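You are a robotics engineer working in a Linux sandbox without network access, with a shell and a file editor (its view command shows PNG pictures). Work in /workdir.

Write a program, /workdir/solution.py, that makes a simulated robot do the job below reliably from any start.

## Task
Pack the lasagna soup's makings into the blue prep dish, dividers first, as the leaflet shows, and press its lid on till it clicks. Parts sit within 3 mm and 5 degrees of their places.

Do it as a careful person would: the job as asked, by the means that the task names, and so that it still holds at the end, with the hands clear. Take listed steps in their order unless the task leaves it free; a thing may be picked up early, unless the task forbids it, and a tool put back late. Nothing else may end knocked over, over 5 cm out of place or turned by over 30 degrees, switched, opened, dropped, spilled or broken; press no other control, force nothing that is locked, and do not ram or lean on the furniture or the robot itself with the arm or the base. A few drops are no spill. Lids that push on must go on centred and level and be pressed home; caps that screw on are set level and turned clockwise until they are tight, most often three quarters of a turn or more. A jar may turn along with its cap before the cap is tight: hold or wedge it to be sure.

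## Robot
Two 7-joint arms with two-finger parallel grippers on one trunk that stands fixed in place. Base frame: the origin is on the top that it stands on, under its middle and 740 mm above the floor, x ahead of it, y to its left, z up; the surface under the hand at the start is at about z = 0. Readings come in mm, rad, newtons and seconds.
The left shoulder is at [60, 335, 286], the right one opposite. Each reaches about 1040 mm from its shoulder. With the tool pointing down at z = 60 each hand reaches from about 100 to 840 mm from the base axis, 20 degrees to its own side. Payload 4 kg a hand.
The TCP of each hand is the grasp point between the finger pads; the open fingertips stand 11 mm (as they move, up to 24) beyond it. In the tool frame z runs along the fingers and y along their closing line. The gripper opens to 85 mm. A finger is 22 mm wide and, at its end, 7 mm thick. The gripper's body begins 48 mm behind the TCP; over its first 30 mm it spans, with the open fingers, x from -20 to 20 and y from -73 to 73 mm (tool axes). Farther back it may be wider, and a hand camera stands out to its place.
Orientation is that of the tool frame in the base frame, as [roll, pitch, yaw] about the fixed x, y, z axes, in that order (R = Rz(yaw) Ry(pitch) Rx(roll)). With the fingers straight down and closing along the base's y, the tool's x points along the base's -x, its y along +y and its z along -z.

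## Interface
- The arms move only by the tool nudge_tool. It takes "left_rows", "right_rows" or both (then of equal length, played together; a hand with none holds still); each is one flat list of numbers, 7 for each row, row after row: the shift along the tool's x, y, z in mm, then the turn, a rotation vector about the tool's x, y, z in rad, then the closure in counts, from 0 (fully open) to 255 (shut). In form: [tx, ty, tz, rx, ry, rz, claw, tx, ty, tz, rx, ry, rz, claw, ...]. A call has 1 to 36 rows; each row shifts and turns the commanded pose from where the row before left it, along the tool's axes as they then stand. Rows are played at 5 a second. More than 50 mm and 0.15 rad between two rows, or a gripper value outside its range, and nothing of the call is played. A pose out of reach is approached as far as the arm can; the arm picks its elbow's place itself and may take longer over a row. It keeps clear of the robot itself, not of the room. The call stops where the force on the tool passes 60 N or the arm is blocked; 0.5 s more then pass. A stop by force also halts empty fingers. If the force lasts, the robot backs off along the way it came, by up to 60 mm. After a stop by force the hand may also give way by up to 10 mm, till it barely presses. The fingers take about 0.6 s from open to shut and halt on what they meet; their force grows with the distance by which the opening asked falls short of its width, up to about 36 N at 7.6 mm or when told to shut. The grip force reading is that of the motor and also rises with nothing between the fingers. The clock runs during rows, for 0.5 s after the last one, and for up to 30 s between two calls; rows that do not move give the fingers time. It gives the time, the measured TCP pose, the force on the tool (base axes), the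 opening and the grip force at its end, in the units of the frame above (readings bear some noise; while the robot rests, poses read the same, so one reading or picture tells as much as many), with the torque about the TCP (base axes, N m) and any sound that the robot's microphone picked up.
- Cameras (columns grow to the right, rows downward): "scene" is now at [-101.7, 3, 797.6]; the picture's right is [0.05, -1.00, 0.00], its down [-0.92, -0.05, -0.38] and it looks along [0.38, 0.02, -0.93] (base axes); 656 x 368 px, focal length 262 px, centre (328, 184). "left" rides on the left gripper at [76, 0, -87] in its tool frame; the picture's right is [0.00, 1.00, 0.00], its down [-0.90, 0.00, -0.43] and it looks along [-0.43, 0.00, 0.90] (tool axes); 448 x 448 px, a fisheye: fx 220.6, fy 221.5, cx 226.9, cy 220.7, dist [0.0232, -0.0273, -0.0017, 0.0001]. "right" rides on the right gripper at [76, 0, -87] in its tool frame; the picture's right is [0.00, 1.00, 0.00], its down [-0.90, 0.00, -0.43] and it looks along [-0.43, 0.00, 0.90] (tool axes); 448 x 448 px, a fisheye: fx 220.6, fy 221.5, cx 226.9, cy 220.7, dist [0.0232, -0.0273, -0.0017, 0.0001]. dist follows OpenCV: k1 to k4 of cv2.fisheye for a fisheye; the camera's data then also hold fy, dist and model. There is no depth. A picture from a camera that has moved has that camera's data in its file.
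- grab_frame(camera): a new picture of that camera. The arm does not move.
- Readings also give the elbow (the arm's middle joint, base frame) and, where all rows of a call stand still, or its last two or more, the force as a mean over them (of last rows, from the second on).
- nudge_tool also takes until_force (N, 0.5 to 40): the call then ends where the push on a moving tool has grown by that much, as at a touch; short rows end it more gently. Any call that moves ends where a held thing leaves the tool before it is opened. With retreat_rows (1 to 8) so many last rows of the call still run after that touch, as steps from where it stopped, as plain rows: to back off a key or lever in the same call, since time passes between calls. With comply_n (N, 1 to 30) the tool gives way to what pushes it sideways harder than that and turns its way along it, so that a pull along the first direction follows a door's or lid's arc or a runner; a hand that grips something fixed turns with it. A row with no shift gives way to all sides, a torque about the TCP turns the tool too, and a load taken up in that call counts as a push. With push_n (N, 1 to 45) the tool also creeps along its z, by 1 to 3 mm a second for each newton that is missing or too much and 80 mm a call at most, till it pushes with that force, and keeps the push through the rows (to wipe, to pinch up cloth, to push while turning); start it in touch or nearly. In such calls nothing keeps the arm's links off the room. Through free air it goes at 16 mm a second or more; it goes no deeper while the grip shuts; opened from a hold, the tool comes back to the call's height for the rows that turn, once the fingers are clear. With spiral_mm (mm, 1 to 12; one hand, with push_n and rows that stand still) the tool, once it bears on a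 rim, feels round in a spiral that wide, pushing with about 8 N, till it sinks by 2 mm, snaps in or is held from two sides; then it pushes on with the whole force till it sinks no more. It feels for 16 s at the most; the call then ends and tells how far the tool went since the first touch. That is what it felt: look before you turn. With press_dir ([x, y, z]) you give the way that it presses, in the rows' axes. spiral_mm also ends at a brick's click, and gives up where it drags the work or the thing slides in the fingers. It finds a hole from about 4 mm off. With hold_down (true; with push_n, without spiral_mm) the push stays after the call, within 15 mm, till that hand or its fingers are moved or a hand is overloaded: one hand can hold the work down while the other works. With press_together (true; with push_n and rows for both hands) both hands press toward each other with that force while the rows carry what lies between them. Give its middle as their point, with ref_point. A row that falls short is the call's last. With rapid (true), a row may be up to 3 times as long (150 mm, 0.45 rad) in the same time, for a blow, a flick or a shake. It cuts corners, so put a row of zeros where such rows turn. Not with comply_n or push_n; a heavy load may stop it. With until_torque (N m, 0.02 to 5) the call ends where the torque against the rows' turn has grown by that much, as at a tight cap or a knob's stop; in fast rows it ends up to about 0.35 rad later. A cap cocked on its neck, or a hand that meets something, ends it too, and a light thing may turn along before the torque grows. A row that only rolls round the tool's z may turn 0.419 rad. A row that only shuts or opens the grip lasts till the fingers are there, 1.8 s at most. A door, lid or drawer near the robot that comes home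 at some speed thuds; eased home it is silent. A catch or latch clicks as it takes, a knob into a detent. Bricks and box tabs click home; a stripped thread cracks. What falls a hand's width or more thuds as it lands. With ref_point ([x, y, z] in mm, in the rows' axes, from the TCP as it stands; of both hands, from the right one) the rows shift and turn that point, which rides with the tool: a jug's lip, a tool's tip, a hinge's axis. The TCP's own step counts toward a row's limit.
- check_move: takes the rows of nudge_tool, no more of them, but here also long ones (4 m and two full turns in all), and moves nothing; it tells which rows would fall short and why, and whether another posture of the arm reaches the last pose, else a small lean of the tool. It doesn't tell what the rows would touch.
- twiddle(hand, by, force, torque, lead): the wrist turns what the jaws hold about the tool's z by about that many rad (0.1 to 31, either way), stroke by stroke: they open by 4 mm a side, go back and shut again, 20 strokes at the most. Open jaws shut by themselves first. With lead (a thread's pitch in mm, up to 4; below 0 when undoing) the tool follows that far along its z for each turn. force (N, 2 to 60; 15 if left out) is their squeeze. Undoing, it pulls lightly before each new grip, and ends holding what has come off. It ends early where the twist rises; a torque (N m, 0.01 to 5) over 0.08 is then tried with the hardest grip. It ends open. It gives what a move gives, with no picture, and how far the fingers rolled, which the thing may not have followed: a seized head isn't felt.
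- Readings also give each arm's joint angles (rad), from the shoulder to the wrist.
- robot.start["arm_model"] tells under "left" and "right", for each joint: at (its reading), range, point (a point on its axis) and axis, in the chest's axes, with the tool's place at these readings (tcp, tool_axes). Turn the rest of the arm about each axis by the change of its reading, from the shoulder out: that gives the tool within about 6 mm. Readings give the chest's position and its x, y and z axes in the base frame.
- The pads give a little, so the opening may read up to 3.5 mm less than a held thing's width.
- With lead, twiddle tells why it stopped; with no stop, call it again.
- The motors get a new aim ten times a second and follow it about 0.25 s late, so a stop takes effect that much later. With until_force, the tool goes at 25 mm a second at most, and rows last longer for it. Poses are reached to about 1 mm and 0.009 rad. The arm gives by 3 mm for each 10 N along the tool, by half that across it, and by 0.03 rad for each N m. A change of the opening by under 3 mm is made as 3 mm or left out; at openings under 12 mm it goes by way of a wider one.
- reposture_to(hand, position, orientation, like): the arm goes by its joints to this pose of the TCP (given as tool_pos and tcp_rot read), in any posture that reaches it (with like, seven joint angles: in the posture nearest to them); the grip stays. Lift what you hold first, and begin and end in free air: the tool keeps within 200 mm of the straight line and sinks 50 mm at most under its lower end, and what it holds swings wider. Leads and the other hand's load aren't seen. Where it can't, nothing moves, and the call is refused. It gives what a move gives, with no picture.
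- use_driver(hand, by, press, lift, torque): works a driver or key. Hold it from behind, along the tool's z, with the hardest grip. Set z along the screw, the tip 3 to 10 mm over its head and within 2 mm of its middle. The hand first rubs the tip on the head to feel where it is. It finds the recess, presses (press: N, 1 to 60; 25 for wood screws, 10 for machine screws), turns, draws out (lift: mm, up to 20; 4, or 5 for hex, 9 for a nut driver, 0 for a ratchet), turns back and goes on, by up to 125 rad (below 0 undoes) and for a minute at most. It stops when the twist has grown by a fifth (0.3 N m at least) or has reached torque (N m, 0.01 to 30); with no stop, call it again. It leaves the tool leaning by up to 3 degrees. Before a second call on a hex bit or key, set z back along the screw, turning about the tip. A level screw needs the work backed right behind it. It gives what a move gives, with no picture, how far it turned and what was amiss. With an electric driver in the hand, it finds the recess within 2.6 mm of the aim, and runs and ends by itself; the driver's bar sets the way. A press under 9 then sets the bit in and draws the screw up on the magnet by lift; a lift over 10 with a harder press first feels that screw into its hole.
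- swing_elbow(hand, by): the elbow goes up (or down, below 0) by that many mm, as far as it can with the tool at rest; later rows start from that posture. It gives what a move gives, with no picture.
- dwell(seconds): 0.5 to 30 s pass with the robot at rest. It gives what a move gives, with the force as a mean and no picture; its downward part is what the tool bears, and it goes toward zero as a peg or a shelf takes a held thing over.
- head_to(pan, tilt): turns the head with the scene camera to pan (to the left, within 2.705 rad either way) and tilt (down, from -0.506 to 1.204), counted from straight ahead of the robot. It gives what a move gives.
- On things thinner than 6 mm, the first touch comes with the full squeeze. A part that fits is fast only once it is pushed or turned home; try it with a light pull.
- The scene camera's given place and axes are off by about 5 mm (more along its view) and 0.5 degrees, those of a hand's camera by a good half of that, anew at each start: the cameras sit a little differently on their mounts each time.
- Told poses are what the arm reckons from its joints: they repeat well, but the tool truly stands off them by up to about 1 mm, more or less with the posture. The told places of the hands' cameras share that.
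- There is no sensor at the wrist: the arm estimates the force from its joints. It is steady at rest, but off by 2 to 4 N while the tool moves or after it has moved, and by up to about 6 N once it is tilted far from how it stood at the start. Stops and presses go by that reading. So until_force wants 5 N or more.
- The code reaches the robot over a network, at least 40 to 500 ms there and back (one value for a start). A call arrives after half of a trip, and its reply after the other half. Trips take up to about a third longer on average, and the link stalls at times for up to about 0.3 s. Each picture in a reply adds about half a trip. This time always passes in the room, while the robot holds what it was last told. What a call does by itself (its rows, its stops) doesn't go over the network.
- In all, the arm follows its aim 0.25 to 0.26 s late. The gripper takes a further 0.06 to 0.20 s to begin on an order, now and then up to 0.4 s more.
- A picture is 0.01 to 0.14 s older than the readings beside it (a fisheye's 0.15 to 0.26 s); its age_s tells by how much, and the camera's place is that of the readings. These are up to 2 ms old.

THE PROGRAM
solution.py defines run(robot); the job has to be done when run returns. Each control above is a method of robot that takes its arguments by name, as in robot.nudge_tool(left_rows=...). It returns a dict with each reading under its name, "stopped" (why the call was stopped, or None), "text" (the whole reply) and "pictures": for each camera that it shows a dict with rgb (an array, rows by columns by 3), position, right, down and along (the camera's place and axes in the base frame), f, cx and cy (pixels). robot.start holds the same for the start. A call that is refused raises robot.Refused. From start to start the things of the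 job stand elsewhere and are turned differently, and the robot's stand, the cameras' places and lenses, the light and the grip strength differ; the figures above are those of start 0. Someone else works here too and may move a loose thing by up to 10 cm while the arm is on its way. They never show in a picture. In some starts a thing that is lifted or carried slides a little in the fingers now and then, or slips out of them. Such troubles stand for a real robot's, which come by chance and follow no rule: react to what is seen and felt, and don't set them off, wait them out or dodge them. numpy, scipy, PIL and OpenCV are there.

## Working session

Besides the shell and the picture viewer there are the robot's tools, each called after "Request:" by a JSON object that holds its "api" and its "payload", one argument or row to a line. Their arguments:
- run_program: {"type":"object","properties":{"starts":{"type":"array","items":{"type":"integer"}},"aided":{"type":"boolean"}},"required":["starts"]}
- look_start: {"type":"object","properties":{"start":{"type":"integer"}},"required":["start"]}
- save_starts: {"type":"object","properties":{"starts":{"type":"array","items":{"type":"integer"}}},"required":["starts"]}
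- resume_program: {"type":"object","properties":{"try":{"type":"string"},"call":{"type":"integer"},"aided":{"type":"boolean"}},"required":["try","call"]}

Start 0 reads:
time_s: 0.0
left_tool_pos: [443.8, 122.1, 300.7]
left_tcp_rot: [-3.141, 0.0, -3.14]
left_contact_force: [0.0, 0.0, 0.0]
left_wrist_torque: [0.0, 0.0, 0.0]
left_finger_gap: 85.1
left_gripper_force: 0.1
left_joint angles: [0.023, 0.4, -0.698, 1.478, 0.26, 1.358, 2.403]
left_elbow: [220.0, 333.0, 675.1]
right_tool_pos: [456.5, -294.9, 283.3]
right_tcp_rot: [-3.141, 0.002, 3.141]
right_contact_force: [0.0, 0.0, 0.0]
right_wrist_torque: [0.0, 0.0, 0.0]
right_finger_gap: 85.1
right_gripper_force: 0.1
right_joint angles: [-0.777, 0.691, -1.517, 1.632, 0.693, 1.489, 2.349]
right_elbow: [240.0, -522.1, 614.0]
chest position: [-0.0, 0.3, 285.9]
chest axes: [[1.0, 0.0004, 0.0], [-0.0004, 1.0, 0.0], [0.0, 0.0, 1.0]]
head pan, tilt: [0.054, 1.185]
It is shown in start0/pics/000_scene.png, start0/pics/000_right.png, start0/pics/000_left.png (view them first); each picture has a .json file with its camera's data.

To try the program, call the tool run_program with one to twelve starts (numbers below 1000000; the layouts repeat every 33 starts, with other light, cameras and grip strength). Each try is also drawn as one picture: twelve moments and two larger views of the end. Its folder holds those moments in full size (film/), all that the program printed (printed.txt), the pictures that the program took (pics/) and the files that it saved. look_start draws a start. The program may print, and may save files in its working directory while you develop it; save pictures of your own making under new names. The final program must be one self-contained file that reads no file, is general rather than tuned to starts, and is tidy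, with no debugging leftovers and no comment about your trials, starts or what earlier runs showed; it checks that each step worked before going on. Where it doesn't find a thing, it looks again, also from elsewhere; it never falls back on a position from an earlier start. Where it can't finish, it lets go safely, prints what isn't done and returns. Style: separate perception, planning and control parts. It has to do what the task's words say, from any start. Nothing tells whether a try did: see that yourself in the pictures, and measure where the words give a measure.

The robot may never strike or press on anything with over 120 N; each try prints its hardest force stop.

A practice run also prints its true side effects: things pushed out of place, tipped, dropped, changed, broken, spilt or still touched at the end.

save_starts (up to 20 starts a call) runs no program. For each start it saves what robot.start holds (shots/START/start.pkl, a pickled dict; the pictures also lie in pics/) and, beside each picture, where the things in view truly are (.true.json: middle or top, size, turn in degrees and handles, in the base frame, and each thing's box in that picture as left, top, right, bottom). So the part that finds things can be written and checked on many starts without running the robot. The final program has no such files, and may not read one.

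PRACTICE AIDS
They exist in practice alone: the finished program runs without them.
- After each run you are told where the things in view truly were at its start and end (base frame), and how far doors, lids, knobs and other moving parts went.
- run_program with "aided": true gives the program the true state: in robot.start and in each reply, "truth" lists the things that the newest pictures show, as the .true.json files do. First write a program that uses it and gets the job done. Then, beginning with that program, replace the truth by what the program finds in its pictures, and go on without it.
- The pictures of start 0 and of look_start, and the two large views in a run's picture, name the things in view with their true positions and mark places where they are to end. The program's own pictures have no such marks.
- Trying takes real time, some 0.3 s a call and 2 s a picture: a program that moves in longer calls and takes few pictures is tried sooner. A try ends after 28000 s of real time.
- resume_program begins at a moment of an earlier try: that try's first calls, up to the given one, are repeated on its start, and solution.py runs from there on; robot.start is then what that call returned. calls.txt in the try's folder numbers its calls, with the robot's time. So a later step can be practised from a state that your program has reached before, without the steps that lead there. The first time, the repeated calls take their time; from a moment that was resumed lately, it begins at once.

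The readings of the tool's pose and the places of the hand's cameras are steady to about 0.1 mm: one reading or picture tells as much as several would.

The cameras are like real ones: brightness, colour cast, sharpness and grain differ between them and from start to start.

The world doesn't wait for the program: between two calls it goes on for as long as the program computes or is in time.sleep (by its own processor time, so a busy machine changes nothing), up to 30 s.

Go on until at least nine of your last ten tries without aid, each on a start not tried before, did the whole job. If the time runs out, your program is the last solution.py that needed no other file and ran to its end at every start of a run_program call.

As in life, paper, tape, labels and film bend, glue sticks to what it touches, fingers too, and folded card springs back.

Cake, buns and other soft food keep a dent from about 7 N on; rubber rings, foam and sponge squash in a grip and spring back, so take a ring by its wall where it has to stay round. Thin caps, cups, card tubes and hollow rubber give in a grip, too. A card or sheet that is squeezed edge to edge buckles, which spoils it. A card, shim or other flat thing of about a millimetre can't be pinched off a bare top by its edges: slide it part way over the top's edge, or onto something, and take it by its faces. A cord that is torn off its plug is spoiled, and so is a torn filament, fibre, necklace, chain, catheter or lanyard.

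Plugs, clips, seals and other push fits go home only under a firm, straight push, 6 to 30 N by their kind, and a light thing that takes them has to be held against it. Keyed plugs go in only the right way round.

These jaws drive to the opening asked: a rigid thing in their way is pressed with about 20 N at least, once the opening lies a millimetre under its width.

```bash
cd /workdir; ls -laR . | head -50; cat start0/pics/*.json; nproc; free -g; python3 -V; pip list 2>/dev/null
```

```text
.:
total 16
drwxr-xr-x  4 agent agent 4096 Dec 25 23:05 .
drwxr-xr-x 22 root  root  4096 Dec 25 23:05 ..
drwxr-xr-x  2 agent agent 4096 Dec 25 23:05 pics
drwxr-xr-x  3 agent agent 4096 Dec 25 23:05 start0

./pics:
total 8
drwxr-xr-x 2 agent agent 4096 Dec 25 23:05 .
drwxr-xr-x 4 agent agent 4096 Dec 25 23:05 ..

./start0:
total 12
drwxr-xr-x 3 agent agent 4096 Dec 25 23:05 .
drwxr-xr-x 4 agent agent 4096 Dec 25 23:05 ..
drwxr-xr-x 2 agent agent 4096 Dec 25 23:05 pics

./start0/pics:
total 912
drwxr-xr-x 2 agent agent   4096 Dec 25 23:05 .
drwxr-xr-x 3 agent agent   4096 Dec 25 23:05 ..
-rw-r--r-- 1 agent agent    269 Jan  1  1970 000_left.json
-rw-r--r-- 1 agent agent 287980 Jan  1  1970 000_left.png
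-rw-r--r-- 1 agent agent    269 Jan  1  1970 000_right.json
-rw-r--r-- 1 agent agent 298900 Jan  1  1970 000_right.png
-rw-r--r-- 1 agent agent    193 Jan  1  1970 000_scene.json
-rw-r--r-- 1 agent agent 321212 Jan  1  1970 000_scene.png
{"position": [367.3, 123.6, 387.3], "right": [-0.0019, 1.0, -0.0002], "down": [0.9017, 0.0019, 0.4325], "along": [0.4325, 0.0007, -0.9017], "f": 220.6, "cx": 226.9, "cy": 220.7, "fy": 221.5, "dist": [0.0232, -0.0273, -0.0017, 0.0001], "model": "fisheye", "age_s": 0.21}{"position": [381.0, -295.6, 371.1], "right": [-0.0012, 1.0, -0.0005], "down": [0.9015, 0.0013, 0.4329], "along": [0.4329, -0.0, -0.9015], "f": 220.6, "cx": 226.9, "cy": 220.7, "fy": 221.5, "dist": [0.0232, -0.0273, -0.0017, 0.0001], "model": "fisheye", "age_s": 0.175}{"position": [-101.7, 3.0, 797.6], "right": [0.0538, -0.9986, 0.0], "down": [-0.9249, -0.0498, -0.377], "along": [0.3765, 0.0203, -0.9262], "f": 262.2, "cx": 328.0, "cy": 184.0, "age_s": 0.023}2
               total        used        free      shared  buff/cache   available
Mem:               3           0           3           0           0           3
Swap:              0           0           0
Python 3.13.15
```

View /workdir/start0/pics/000_scene.png

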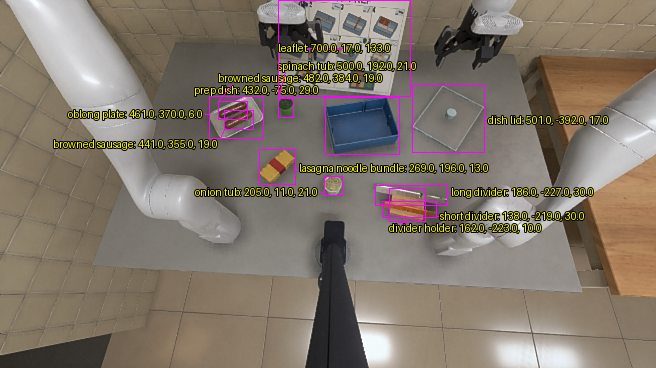

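View /workdir/start0/pics/000_left.png

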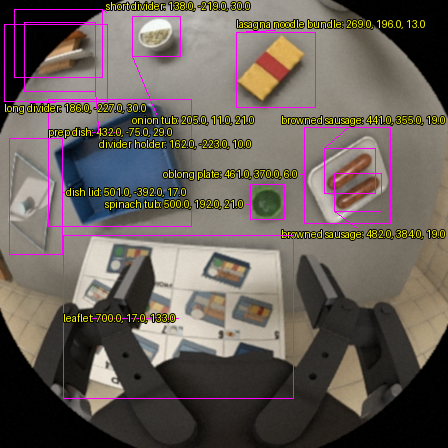

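View /workdir/start0/pics/000_right.png

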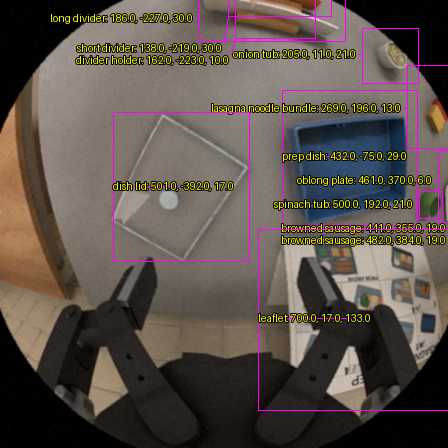

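Request:
{"api": "save_starts", "payload": {
  "starts": [0,1,2,3,4,5,6,7,8,9,10,11,12,13,14,15,16,17,18,19]
}}

```text
shots/0: start.pkl, pics/000_scene.true.json, pics/000_right.true.json, pics/000_left.true.json
shots/1: start.pkl, pics/000_scene.true.json, pics/000_right.true.json, pics/000_left.true.json
shots/2: start.pkl, pics/000_scene.true.json, pics/000_right.true.json, pics/000_left.true.json
shots/3: start.pkl, pics/000_scene.true.json, pics/000_right.true.json, pics/000_left.true.json
shots/4: start.pkl, pics/000_scene.true.json, pics/000_right.true.json, pics/000_left.true.json
shots/5: start.pkl, pics/000_scene.true.json, pics/000_right.true.json, pics/000_left.true.json
shots/6: start.pkl, pics/000_scene.true.json, pics/000_right.true.json, pics/000_left.true.json
shots/7: start.pkl, pics/000_scene.true.json, pics/000_right.true.json, pics/000_left.true.json
shots/8: start.pkl, pics/000_scene.true.json, pics/000_right.true.json, pics/000_left.true.json
shots/9: start.pkl, pics/000_scene.true.json, pics/000_right.true.json, pics/000_left.true.json
shots/10: start.pkl, pics/000_scene.true.json, pics/000_right.true.json, pics/000_left.true.json
shots/11: start.pkl, pics/000_scene.true.json, pics/000_right.true.json, pics/000_left.true.json
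shots/12: start.pkl, pics/000_scene.true.json, pics/000_right.true.json, pics/000_left.true.json
shots/13: start.pkl, pics/000_scene.true.json, pics/000_right.true.json, pics/000_left.true.json
shots/14: start.pkl, pics/000_scene.true.json, pics/000_right.true.json, pics/000_left.true.json
shots/15: start.pkl, pics/000_scene.true.json, pics/000_right.true.json, pics/000_left.true.json
shots/16: start.pkl, pics/000_scene.true.json, pics/000_right.true.json, pics/000_left.true.json
shots/17: start.pkl, pics/000_scene.true.json, pics/000_right.true.json, pics/000_left.true.json
shots/18: start.pkl, pics/000_scene.true.json, pics/000_right.true.json, pics/000_left.true.json
shots/19: start.pkl, pics/000_scene.true.json, pics/000_right.true.json, pics/000_left.true.json
```

```bash
cd /workdir; python3 -c "
import numpy, scipy, cv2, PIL
print(numpy.__version__, scipy.__version__, cv2.__version__, PIL.__version__)
try:
    import matplotlib; print(matplotlib.__version__)
except Exception as e: print(e)
"; ls -R shots | head -30
```

```text
2.3.5 1.16.1 4.12.0 12.3.0
No module named 'matplotlib'
shots:
0
1
10
11
12
13
14
15
16
17
18
19
2
3
4
5
6
7
8
9

shots/0:
pics
start.pkl

shots/0/pics:
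000_left.json
000_left.png
000_left.true.json
```

Request:
{"api": "save_starts", "payload": {
  "starts": [20,21,22,23,24,25,26,27,28,29,30,31,32]
}}

```text
shots/20: start.pkl, pics/000_scene.true.json, pics/000_right.true.json, pics/000_left.true.json
shots/21: start.pkl, pics/000_scene.true.json, pics/000_right.true.json, pics/000_left.true.json
shots/22: start.pkl, pics/000_scene.true.json, pics/000_right.true.json, pics/000_left.true.json
shots/23: start.pkl, pics/000_scene.true.json, pics/000_right.true.json, pics/000_left.true.json
shots/24: start.pkl, pics/000_scene.true.json, pics/000_right.true.json, pics/000_left.true.json
shots/25: start.pkl, pics/000_scene.true.json, pics/000_right.true.json, pics/000_left.true.json
shots/26: start.pkl, pics/000_scene.true.json, pics/000_right.true.json, pics/000_left.true.json
shots/27: start.pkl, pics/000_scene.true.json, pics/000_right.true.json, pics/000_left.true.json
shots/28: start.pkl, pics/000_scene.true.json, pics/000_right.true.json, pics/000_left.true.json
shots/29: start.pkl, pics/000_scene.true.json, pics/000_right.true.json, pics/000_left.true.json
shots/30: start.pkl, pics/000_scene.true.json, pics/000_right.true.json, pics/000_left.true.json
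shots/31: start.pkl, pics/000_scene.true.json, pics/000_right.true.json, pics/000_left.true.json
shots/32: start.pkl, pics/000_scene.true.json, pics/000_right.true.json, pics/000_left.true.json
```

```bash
cd /workdir; cat shots/0/pics/000_scene.true.json; echo; python3 -c "
import pickle
d=pickle.load(open('shots/0/start.pkl','rb'))
for k,v in d.items():
    if k=='pictures':
        for c,p in v.items(): print(c,{a:(b.shape if a=='rgb' else b) for a,b in p.items()})
    else: print(k,':',v)
"
```

```text
{"time_s": 0.0, "things": [{"name": "prep dish", "centre": [432.0, -75.0, 29.0], "size": [220.0, 160.0, 58.0], "yaw": -76.0, "tilt": 0, "foot_top_z": [0.0, 58.0], "box": [325, 97, 399, 154]}, {"name": "long divider", "centre": [186.0, -227.0, 30.0], "size": [209.0, 4.0, 48.0], "yaw": -100.0, "tilt": 0, "foot_top_z": [6.0, 54.0], "box": [375, 185, 447, 205]}, {"name": "short divider", "centre": [138.0, -219.0, 30.0], "size": [149.0, 4.0, 48.0], "yaw": -100.0, "tilt": 0, "foot_top_z": [6.0, 54.0], "box": [382, 201, 436, 217]}, {"name": "browned sausage", "centre": [441.0, 355.0, 19.0], "size": [109.0, 29.0, 28.0], "yaw": -52.0, "tilt": 0, "foot_top_z": [5.0, 33.0], "box": [224, 110, 253, 129]}, {"name": "browned sausage", "centre": [482.0, 384.0, 19.0], "size": [109.0, 29.0, 28.0], "yaw": -57.0, "tilt": 0, "foot_top_z": [5.0, 33.0], "box": [218, 101, 247, 119]}, {"name": "lasagna noodle bundle", "centre": [269.0, 196.0, 13.0], "size": [114.0, 50.0, 26.0], "yaw": -39.0, "tilt": 0, "foot_top_z": [0.0, 26.0], "box": [259, 149, 295, 184]}, {"name": "onion tub", "centre": [205.0, 11.0, 21.0], "size": [55.0, 55.0, 42.0], "yaw": 68.0, "tilt": 0, "foot_top_z": [0.0, 42.0], "box": [324, 176, 342, 195]}, {"name": "spinach tub", "centre": [500.0, 192.0, 21.0], "size": [55.0, 55.0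, 42.0], "yaw": 180.0, "tilt": 0, "foot_top_z": [0.0, 42.0], "box": [278, 98, 293, 117]}, {"name": "dish lid", "centre": [501.0, -392.0, 17.0], "size": [229.0, 169.0, 33.0], "yaw": -34.0, "tilt": 0, "foot_top_z": [0.0, 33.0], "box": [412, 85, 484, 152]}, {"name": "leaflet", "centre": [700.0, 17.0, 133.0], "size": [420.0, 193.0, 265.0], "yaw": -94.0, "tilt": 0, "foot_top_z": [0.0, 265.0], "box": [278, 0, 410, 96]}, {"name": "oblong plate", "centre": [461.0, 370.0, 6.0], "size": [170.0, 130.0, 12.0], "yaw": -55.0, "tilt": 0, "foot_top_z": [0.0, 12.0], "box": [209, 96, 263, 138]}, {"name": "divider holder", "centre": [162.0, -223.0, 10.0], "size": [100.0, 84.0, 20.0], "yaw": -100.0, "tilt": 0, "foot_top_z": [0.0, 20.0], "box": [389, 188, 425, 221]}]}
stopped : None
text : time_s: 0.0
left_tool_pos: [443.8, 122.1, 300.7]
left_tcp_rot: [-3.141, 0.0, -3.14]
left_contact_force: [0.0, 0.0, 0.0]
left_wrist_torque: [0.0, 0.0, 0.0]
left_finger_gap: 85.1
left_gripper_force: 0.1
left_joint angles: [0.023, 0.4, -0.698, 1.478, 0.26, 1.358, 2.403]
left_elbow: [220.0, 333.0, 675.1]
right_tool_pos: [456.5, -294.9, 283.3]
right_tcp_rot: [-3.141, 0.002, 3.141]
right_contact_force: [0.0, 0.0, 0.0]
right_wrist_torque: [0.0, 0.0, 0.0]
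right_finger_gap: 85.1
right_gripper_force: 0.1
right_joint angles: [-0.777, 0.691, -1.517, 1.632, 0.693, 1.489, 2.349]
right_elbow: [240.0, -522.1, 614.0]
chest position: [-0.0, 0.3, 285.9]
chest axes: [[1.0, 0.0004, 0.0], [-0.0004, 1.0, 0.0], [0.0, 0.0, 1.0]]
head pan, tilt: [0.054, 1.185]
time_s : 0.0
left_tool_pos : [443.8, 122.1, 300.7]
left_tcp_rot : [-3.141, 0.0, -3.14]
left_contact_force : [0.0, 0.0, 0.0]
left_wrist_torque : [0.0, 0.0, 0.0]
left_finger_gap : 85.1
left_gripper_force : 0.1
left_joint angles : [0.023, 0.4, -0.698, 1.478, 0.26, 1.358, 2.403]
left_elbow : [220.0, 333.0, 675.1]
right_tool_pos : [456.5, -294.9, 283.3]
right_tcp_rot : [-3.141, 0.002, 3.141]
right_contact_force : [0.0, 0.0, 0.0]
right_wrist_torque : [0.0, 0.0, 0.0]
right_finger_gap : 85.1
right_gripper_force : 0.1
right_joint angles : [-0.777, 0.691, -1.517, 1.632, 0.693, 1.489, 2.349]
right_elbow : [240.0, -522.1, 614.0]
chest position : [-0.0, 0.3, 285.9]
chest axes : [[1.0, 0.0004, 0.0], [-0.0004, 1.0, 0.0], [0.0, 0.0, 1.0]]
head pan, tilt : [0.054, 1.185]
scene {'position': array([-101.7,    3. ,  797.6]), 'right': array([ 0.0538, -0.9986,  0.    ]), 'down': array([-0.9249, -0.0498, -0.377 ]), 'along': array([ 0.3765,  0.0203, -0.9262]), 'f': 262.2, 'cx': 328.0, 'cy': 184.0, 'age_s': 0.023, 'rgb': (368, 656, 3)}
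right {'position': array([ 381. , -295.6,  371.1]), 'right': array([-1.2e-03,  1.0e+00, -5.0e-04]), 'down': array([0.9015, 0.0013, 0.4329]), 'along': array([ 0.4329, -0.    , -0.9015]), 'f': 220.6, 'cx': 226.9, 'cy': 220.7, 'fy': 221.5, 'dist': array([ 0.0232, -0.0273, -0.0017,  0.0001]), 'model': 'fisheye', 'age_s': 0.175, 'rgb': (448, 448, 3)}
left {'position': array([367.3, 123.6, 387.3]), 'right': array([-1.9e-03,  1.0e+00, -2.0e-04]), 'down': array([0.9017, 0.0019, 0.4325]), 'along': array([ 4.325e-01,  7.000e-04, -9.017e-01]), 'f': 220.6, 'cx': 226.9, 'cy': 220.7, 'fy': 221.5, 'dist': array([ 0.0232, -0.0273, -0.0017,  0.0001]), 'model': 'fisheye', 'age_s': 0.21, 'rgb': (448, 448, 3)}
arm_model : {'left': {'at': [0.02251, 0.39933, -0.69831, 1.47829, 0.25936, 1.35734, 2.40402], 'range': [[-3.05433, 3.05433], [-2.19911, 2.19911], [-3.05433, 3.05433], [0.03491, 2.53073], [-3.05433, 3.05433], [-2.04204, 2.04204], [-3.05433, 3.05433]], 'point': [[60.0, 330.0, -128.3], [60.1, 335.4, 0.0], [142.0, 339.9, 193.9], [219.9, 333.3, 389.3], [366.9, 191.6, 346.8], [443.5, 121.9, 324.4], [443.5, 121.9, 157.0]], 'axis': [[0.0, 0.0, -1.0], [0.0225, 0.9997, 0.0], [0.3887, -0.0087, 0.9213], [0.6094, 0.7524, -0.25], [0.7239, -0.6567, -0.2115], [0.672, 0.7406, 0.0008], [0.0008, 0.0003, -1.0]], 'slides': [False, False, False, False, False, False, False], 'tcp': [443.6, 121.9, 14.9], 'tool_axes': [[-1.0, -0.0007, -0.0008], [-0.0007, 1.0, 0.0003], [0.0008, 0.0003, -1.0]]}, 'right': {'at': [-0.77597, 0.69028, -1.51739, 1.63258, 0.69272, 1.48859, 2.34852], 'range': [[-3.05433, 3.05433], [-2.19911, 2.19911], [-3.05433, 3.05433], [0.03491, 2.53073], [-3.05433, 3.05433], [-2.04204, 2.04204], [-3.05433, 3.05433]], 'point': [[60.0, -330.0, -128.3], [56.2, -333.8, 0.0], [147.4, -432.2, 162.2], [239.7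, -522.4, 328.5], [382.3, -370.7, 315.6], [456.2, -295.4, 306.9], [456.3, -295.3, 139.5]], 'axis': [[0.0, 0.0, 1.0], [0.7004, 0.7137, 0.0], [-0.4545, 0.4461, -0.771], [-0.5121, 0.5774, 0.6359], [-0.6994, -0.7101, 0.0815], [-0.7125, 0.7017, -0.0008], [-0.001, 0.0001, 1.0]], 'slides': [False, False, False, False, False, False, False], 'tcp': [456.4, -295.3, -2.6], 'tool_axes': [[-1.0, 0.0001, -0.001], [0.0001, 1.0, -0.0001], [0.001, -0.0001, -1.0]]}}
```

```bash
cd /workdir; python3 -c "
import json
for s in range(33):
    t=json.load(open(f'shots/{s}/pics/000_scene.true.json'))
    print(s)
    for th in t['things']:
        print('   %-22s'%th['name'],th['centre'],th['size'],th['yaw'],th['tilt'],{k:v for k,v in th.items() if k not in ('name','centre','size','yaw','tilt','box','foot_top_z')})
" | head -150
```

```text
0
   prep dish              [432.0, -75.0, 29.0] [220.0, 160.0, 58.0] -76.0 0 {}
   long divider           [186.0, -227.0, 30.0] [209.0, 4.0, 48.0] -100.0 0 {}
   short divider          [138.0, -219.0, 30.0] [149.0, 4.0, 48.0] -100.0 0 {}
   browned sausage        [441.0, 355.0, 19.0] [109.0, 29.0, 28.0] -52.0 0 {}
   browned sausage        [482.0, 384.0, 19.0] [109.0, 29.0, 28.0] -57.0 0 {}
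   lasagna noodle bundle  [269.0, 196.0, 13.0] [114.0, 50.0, 26.0] -39.0 0 {}
   onion tub              [205.0, 11.0, 21.0] [55.0, 55.0, 42.0] 68.0 0 {}
   spinach tub            [500.0, 192.0, 21.0] [55.0, 55.0, 42.0] 180.0 0 {}
   dish lid               [501.0, -392.0, 17.0] [229.0, 169.0, 33.0] -34.0 0 {}
   leaflet                [700.0, 17.0, 133.0] [420.0, 193.0, 265.0] -94.0 0 {}
   oblong plate           [461.0, 370.0, 6.0] [170.0, 130.0, 12.0] -55.0 0 {}
   divider holder         [162.0, -223.0, 10.0] [100.0, 84.0, 20.0] -100.0 0 {}
1
   prep dish              [302.0, -6.0, 29.0] [220.0, 160.0, 58.0] 147.0 0 {}
   long divider           [220.0, -315.0, 30.0] [209.0, 4.0, 48.0] -56.0 0 {}
   short divider          [180.0, -342.0, 30.0] [149.0, 4.0, 48.0] -56.0 0 {}
   browned sausage        [448.0, 303.0, 19.0] [109.0, 29.0, 28.0] -105.0 0 {}
   browned sausage        [495.0, 287.0, 19.0] [109.0, 29.0, 28.0] -110.0 0 {}
   lasagna noodle bundle  [194.0, 181.0, 13.0] [114.0, 50.0, 26.0] -165.0 0 {}
   onion tub              [287.0, 313.0, 21.0] [55.0, 55.0, 42.0] -45.0 0 {}
   spinach tub            [495.0, 105.0, 21.0] [55.0, 55.0, 42.0] 161.0 0 {}
   dish lid               [387.0, -335.0, 17.0] [229.0, 169.0, 33.0] 90.0 0 {}
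   leaflet                [680.0, -62.0, 133.0] [420.0, 193.0, 265.0] -91.0 0 {}
   oblong plate           [472.0, 295.0, 6.0] [170.0, 130.0, 12.0] -108.0 0 {}
   divider holder         [200.0, -329.0, 10.0] [100.0, 84.0, 20.0] -56.0 0 {}
2
   prep dish              [332.0, 134.0, 29.0] [220.0, 160.0, 58.0] 3.0 0 {}
   long divider           [231.0, -149.0, 30.0] [209.0, 4.0, 48.0] -80.0 0 {}
   short divider          [183.0, -157.0, 30.0] [149.0, 4.0, 48.0] -80.0 0 {}
   browned sausage        [467.0, 461.0, 19.0] [109.0, 29.0, 28.0] -87.0 0 {}
   browned sausage        [517.0, 461.0, 19.0] [109.0, 29.0, 28.0] -92.0 0 {}
   lasagna noodle bundle  [250.0, 444.0, 13.0] [114.0, 50.0, 26.0] -48.0 0 {}
   onion tub              [362.0, 325.0, 21.0] [55.0, 55.0, 42.0] 37.0 0 {}
   spinach tub            [480.0, 278.0, 21.0] [55.0, 55.0, 42.0] 145.0 0 {}
   dish lid               [557.0, -257.0, 17.0] [229.0, 169.0, 33.0] -167.0 0 {}
   oblong plate           [492.0, 461.0, 6.0] [170.0, 130.0, 12.0] -90.0 0 {}
   divider holder         [207.0, -153.0, 10.0] [100.0, 84.0, 20.0] -80.0 0 {}
   leaflet                [671.0, 100.0, 133.0] [420.0, 193.0, 265.0] -81.0 0 {}
3
   prep dish              [398.0, 46.0, 29.0] [220.0, 160.0, 58.0] -84.0 0 {}
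   long divider           [192.0, -186.0, 30.0] [209.0, 4.0, 48.0] -120.0 0 {}
   short divider          [150.0, -162.0, 30.0] [149.0, 4.0, 48.0] -120.0 0 {}
   browned sausage        [470.0, 367.0, 19.0] [109.0, 29.0, 28.0] -79.0 0 {}
   browned sausage        [519.0, 374.0, 19.0] [109.0, 29.0, 28.0] -84.0 0 {}
   lasagna noodle bundle  [310.0, 255.0, 13.0] [114.0, 50.0, 26.0] 180.0 0 {}
   onion tub              [168.0, 342.0, 21.0] [55.0, 55.0, 42.0] 55.0 0 {}
   spinach tub            [246.0, -8.0, 21.0] [55.0, 55.0, 42.0] 153.0 0 {}
   dish lid               [469.0, -362.0, 17.0] [229.0, 169.0, 33.0] -172.0 0 {}
   leaflet                [673.0, 30.0, 133.0] [420.0, 193.0, 265.0] -82.0 0 {}
   divider holder         [171.0, -174.0, 10.0] [100.0, 84.0, 20.0] -120.0 0 {}
   oblong plate           [494.0, 370.0, 6.0] [170.0, 130.0, 12.0] -82.0 0 {}
4
   prep dish              [306.0, 160.0, 29.0] [220.0, 160.0, 58.0] 178.0 0 {}
   long divider           [246.0, -202.0, 30.0] [209.0, 4.0, 48.0] -105.0 0 {}
   short divider          [199.0, -189.0, 30.0] [149.0, 4.0, 48.0] -105.0 0 {}
   browned sausage        [324.0, 459.0, 19.0] [109.0, 29.0, 28.0] -107.0 0 {}
   browned sausage        [371.0, 442.0, 19.0] [109.0, 29.0, 28.0] -112.0 0 {}
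   lasagna noodle bundle  [81.0, 462.0, 13.0] [114.0, 50.0, 26.0] 47.0 0 {}
   onion tub              [80.0, 217.0, 21.0] [55.0, 55.0, 42.0] 79.0 0 {}
   spinach tub            [194.0, 321.0, 21.0] [55.0, 55.0, 42.0] -73.0 0 {}
   dish lid               [415.0, -222.0, 17.0] [229.0, 169.0, 33.0] -102.0 0 {}
   oblong plate           [348.0, 450.0, 6.0] [170.0, 130.0, 12.0] -110.0 0 {}
   divider holder         [222.0, -196.0, 10.0] [100.0, 84.0, 20.0] -105.0 0 {}
   leaflet                [657.0, 73.0, 133.0] [420.0, 193.0, 265.0] -91.0 0 {}
5
   prep dish              [408.0, -68.0, 29.0] [220.0, 160.0, 58.0] -76.0 0 {}
   long divider           [176.0, -206.0, 30.0] [209.0, 4.0, 48.0] -77.0 0 {}
   short divider          [129.0, -217.0, 30.0] [149.0, 4.0, 48.0] -77.0 0 {}
   browned sausage        [466.0, 272.0, 19.0] [109.0, 29.0, 28.0] -83.0 0 {}
   browned sausage        [515.0, 275.0, 19.0] [109.0, 29.0, 28.0] -88.0 0 {}
   lasagna noodle bundle  [227.0, 308.0, 13.0] [114.0, 50.0, 26.0] -138.0 0 {}
   onion tub              [232.0, -16.0, 21.0] [55.0, 55.0, 42.0] 80.0 0 {}
   spinach tub            [105.0, 141.0, 21.0] [55.0, 55.0, 42.0] 56.0 0 {}
   dish lid               [382.0, -376.0, 17.0] [229.0, 169.0, 33.0] 115.0 0 {}
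   leaflet                [679.0, -98.0, 133.0] [420.0, 193.0, 265.0] -80.0 0 {}
   oblong plate           [490.0, 273.0, 6.0] [170.0, 130.0, 12.0] -86.0 0 {}
   divider holder         [153.0, -212.0, 10.0] [100.0, 84.0, 20.0] -77.0 0 {}
6
   prep dish              [405.0, 32.0, 29.0] [220.0, 160.0, 58.0] 103.0 0 {}
   long divider           [228.0, -247.0, 30.0] [209.0, 4.0, 48.0] -120.0 0 {}
   short divider          [187.0, -223.0, 30.0] [149.0, 4.0, 48.0] -120.0 0 {}
   browned sausage        [514.0, 395.0, 19.0] [109.0, 29.0, 28.0] -110.0 0 {}
   browned sausage        [560.0, 375.0, 19.0] [109.0, 29.0, 28.0] -115.0 0 {}
   lasagna noodle bundle  [342.0, 293.0, 13.0] [114.0, 50.0, 26.0] 49.0 0 {}
   onion tub              [518.0, 209.0, 21.0] [55.0, 55.0, 42.0] -107.0 0 {}
   spinach tub            [233.0, 65.0, 21.0] [55.0, 55.0, 42.0] -143.0 0 {}
   dish lid               [428.0, -380.0, 17.0] [229.0, 169.0, 33.0] 77.0 0 {}
   leaflet                [673.0, 47.0, 133.0] [420.0, 193.0, 265.0] -88.0 0 {}
   divider holder         [207.0, -235.0, 10.0] [100.0, 84.0, 20.0] -120.0 0 {}
   oblong plate           [537.0, 385.0, 6.0] [170.0, 130.0, 12.0] -113.0 0 {}
7
   prep dish              [372.0, -66.0, 29.0] [220.0, 160.0, 58.0] -75.0 0 {}
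   long divider           [294.0, -331.0, 30.0] [209.0, 4.0, 48.0] -101.0 0 {}
   short divider          [247.0, -322.0, 30.0] [149.0, 4.0, 48.0] -101.0 0 {}
   browned sausage        [339.0, 208.0, 19.0] [109.0, 29.0, 28.0] -74.0 0 {}
   browned sausage        [388.0, 219.0, 19.0] [109.0, 29.0, 28.0] -79.0 0 {}
   lasagna noodle bundle  [164.0, -57.0, 13.0] [114.0, 50.0, 26.0] 103.0 0 {}
   onion tub              [137.0, 141.0, 21.0] [55.0, 55.0, 42.0] 94.0 0 {}
   spinach tub            [189.0, 60.0, 21.0] [55.0, 55.0, 42.0] 23.0 0 {}
   dish lid               [485.0, -435.0, 17.0] [229.0, 169.0, 33.0] 18.0 0 {}
   oblong plate           [363.0, 213.0, 6.0] [170.0, 130.0, 12.0] -77.0 0 {}
   leaflet                [703.0, -23.0, 133.0] [420.0, 193.0, 265.0] -90.0 0 {}
   divider holder         [270.0, -326.0, 10.0] [100.0, 84.0, 20.0] -101.0 0 {}
8
   prep dish              [334.0, -17.0, 29.0] [220.0, 160.0, 58.0] 108.0 0 {}
   long divider           [196.0, -303.0, 30.0] [209.0, 4.0, 48.0] -80.0 0 {}
   short divider          [149.0, -312.0, 30.0] [149.0, 4.0, 48.0] -80.0 0 {}
   browned sausage        [439.0, 292.0, 19.0] [109.0, 29.0, 28.0] -103.0 0 {}
   browned sausage        [487.0, 278.0, 19.0] [109.0, 29.0, 28.0] -108.0 0 {}
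   lasagna noodle bundle  [180.0, 289.0, 13.0] [114.0, 50.0, 26.0] 115.0 0 {}
   onion tub              [154.0, 85.0, 21.0] [55.0, 55.0, 42.0] -17.0 0 {}
   spinach tub            [285.0, 206.0, 21.0] [55.0, 55.0, 42.0] -144.0 0 {}
   dish lid               [418.0, -444.0, 17.0] [229.0, 169.0, 33.0] -175.0 0 {}
   leaflet                [615.0, -83.0, 133.0] [420.0, 193.0, 265.0] -83.0 0 {}
   oblong plate           [463.0, 285.0, 6.0] [170.0, 130.0, 12.0] -106.0 0 {}
   divider holder         [172.0, -307.0, 10.0] [100.0, 84.0, 20.0] -80.0 0 {}
9
   prep dish              [271.0, 12.0, 29.0] [220.0, 160.0, 58.0] -100.0 0 {}
   long divider           [257.0, -256.0, 30.0] [209.0, 4.0, 48.0] -56.0 0 {}
   short divider          [218.0, -283.0, 30.0] [149.0, 4.0, 48.0] -56.0 0 {}
   browned sausage        [434.0, 303.0, 19.0] [109.0, 29.0, 28.0] -96.0 0 {}
   browned sausage        [484.0, 295.0, 19.0] [109.0, 29.0, 28.0] -101.0 0 {}
   lasagna noodle bundle  [304.0, 469.0, 13.0] [114.0, 50.0, 26.0] -141.0 0 {}
   onion tub              [189.0, 337.0, 21.0] [55.0, 55.0, 42.0] 178.0 0 {}
   spinach tub            [486.0, 60.0, 21.0] [55.0, 55.0, 42.0] -29.0 0 {}
   dish lid               [555.0, -292.0, 17.0] [229.0, 169.0, 33.0] -65.0 0 {}
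   divider holder         [238.0, -269.0, 10.0] [100.0, 84.0, 20.0] -56.0 0 {}
   oblong plate           [459.0, 299.0, 6.0] [170.0, 130.0, 12.0] -99.0 0 {}
   leaflet                [679.0, 79.0, 133.0] [420.0, 193.0, 265.0] -90.0 0 {}
10
   prep dish              [522.0, 2.0, 29.0] [220.0, 160.0, 58.0] 169.0 0 {}
   long divider           [269.0, 168.0, 30.0] [209.0, 4.0, 48.0] -171.0 0 {}
   short divider          [262.0, 215.0, 30.0] [149.0, 4.0, 48.0] -171.0 0 {}
   browned sausage        [778.0, -6.0, 19.0] [109.0, 29.0, 28.0] 156.0 0 {}
   browned sausage        [756.0, -51.0, 19.0] [109.0, 29.0, 28.0] 151.0 0 {}
   lasagna noodle bundle  [763.0, 225.0, 13.0] [114.0, 50.0, 26.0] -52.0 0 {}
   onion tub              [625.0, 177.0, 21.0] [55.0, 55.0, 42.0] -36.0 0 {}
   spinach tub            [504.0, 160.0, 21.0] [55.0, 55.0, 42.0] -142.0 0 {}
   dish lid               [232.0, -15.0, 17.0] [229.0, 169.0, 33.0] -103.0 0 {}
   divider holder         [265.0, 192.0, 10.0] [100.0, 84.0, 20.0] -171.0 0 {}
   leaflet                [663.0, -291.0, 133.0] [420.0, 193.0, 265.0] 179.0 0 {}
11
   prep dish              [189.0, -36.0, 29.0] [220.0, 160.0, 58.0] 78.0 0 {}
   long divider           [203.0, -306.0, 30.0] [209.0, 4.0, 48.0] -100.0 0 {}
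   short divider          [155.0, -298.0, 30.0] [149.0, 4.0, 48.0] -100.0 0 {}
   browned sausage        [365.0, 374.0, 19.0] [109.0, 29.0, 28.0] -111.0 0 {}
   browned sausage        [410.0, 354.0, 19.0] [109.0, 29.0, 28.0] -116.0 0 {}
   lasagna noodle bundle  [146.0, 143.0, 13.0] [114.0, 50.0, 26.0] -176.0 0 {}
   onion tub              [240.0, 297.0, 21.0] [55.0, 55.0, 42.0] 104.0 0 {}Traceback (most recent call last):
  File "<string>", line 7, in <module>
    print('   %-22s'%th['name'],th['centre'],th['size'],th['yaw'],th['tilt'],{k:v for k,v in th.items() if k not in ('name','centre','size','yaw','tilt','box','foot_top_z')})
    ~~~~~^^^^^^^^^^^^^^^^^^^^^^^^^^^^^^^^^^^^^^^^^^^^^^^^^^^^^^^^^^^^^^^^^^^^^^^^^^^^^^^^^^^^^^^^^^^^^^^^^^^^^^^^^^^^^^^^^^^^^^^^^^^^^^^^^^^^^^^^^^^^^^^^^^^^^^^^^^^^^^^^^^^^^
BrokenPipeError: [Errno 32] Broken pipe
```

```bash
cd /workdir; mkdir -p view; python3 -c "
import pickle,numpy as np,cv2
for k in range(3):
    ims=[]
    for s in range(k*12,k*12+12):
        s=min(s,32)
        d=pickle.load(open(f'shots/{s}/start.pkl','rb'))
        im=d['pictures']['scene']['rgb'][:,:,::-1].copy()
        cv2.putText(im,str(s),(5,20),0,0.7,(0,0,255),2)
        ims.append(im)
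    cv2.imwrite(f'view/scenes{k}.png',np.vstack([np.hstack(ims[i*3:i*3+3]) for i in range(4)]))
"
```

```text
(no output)
```

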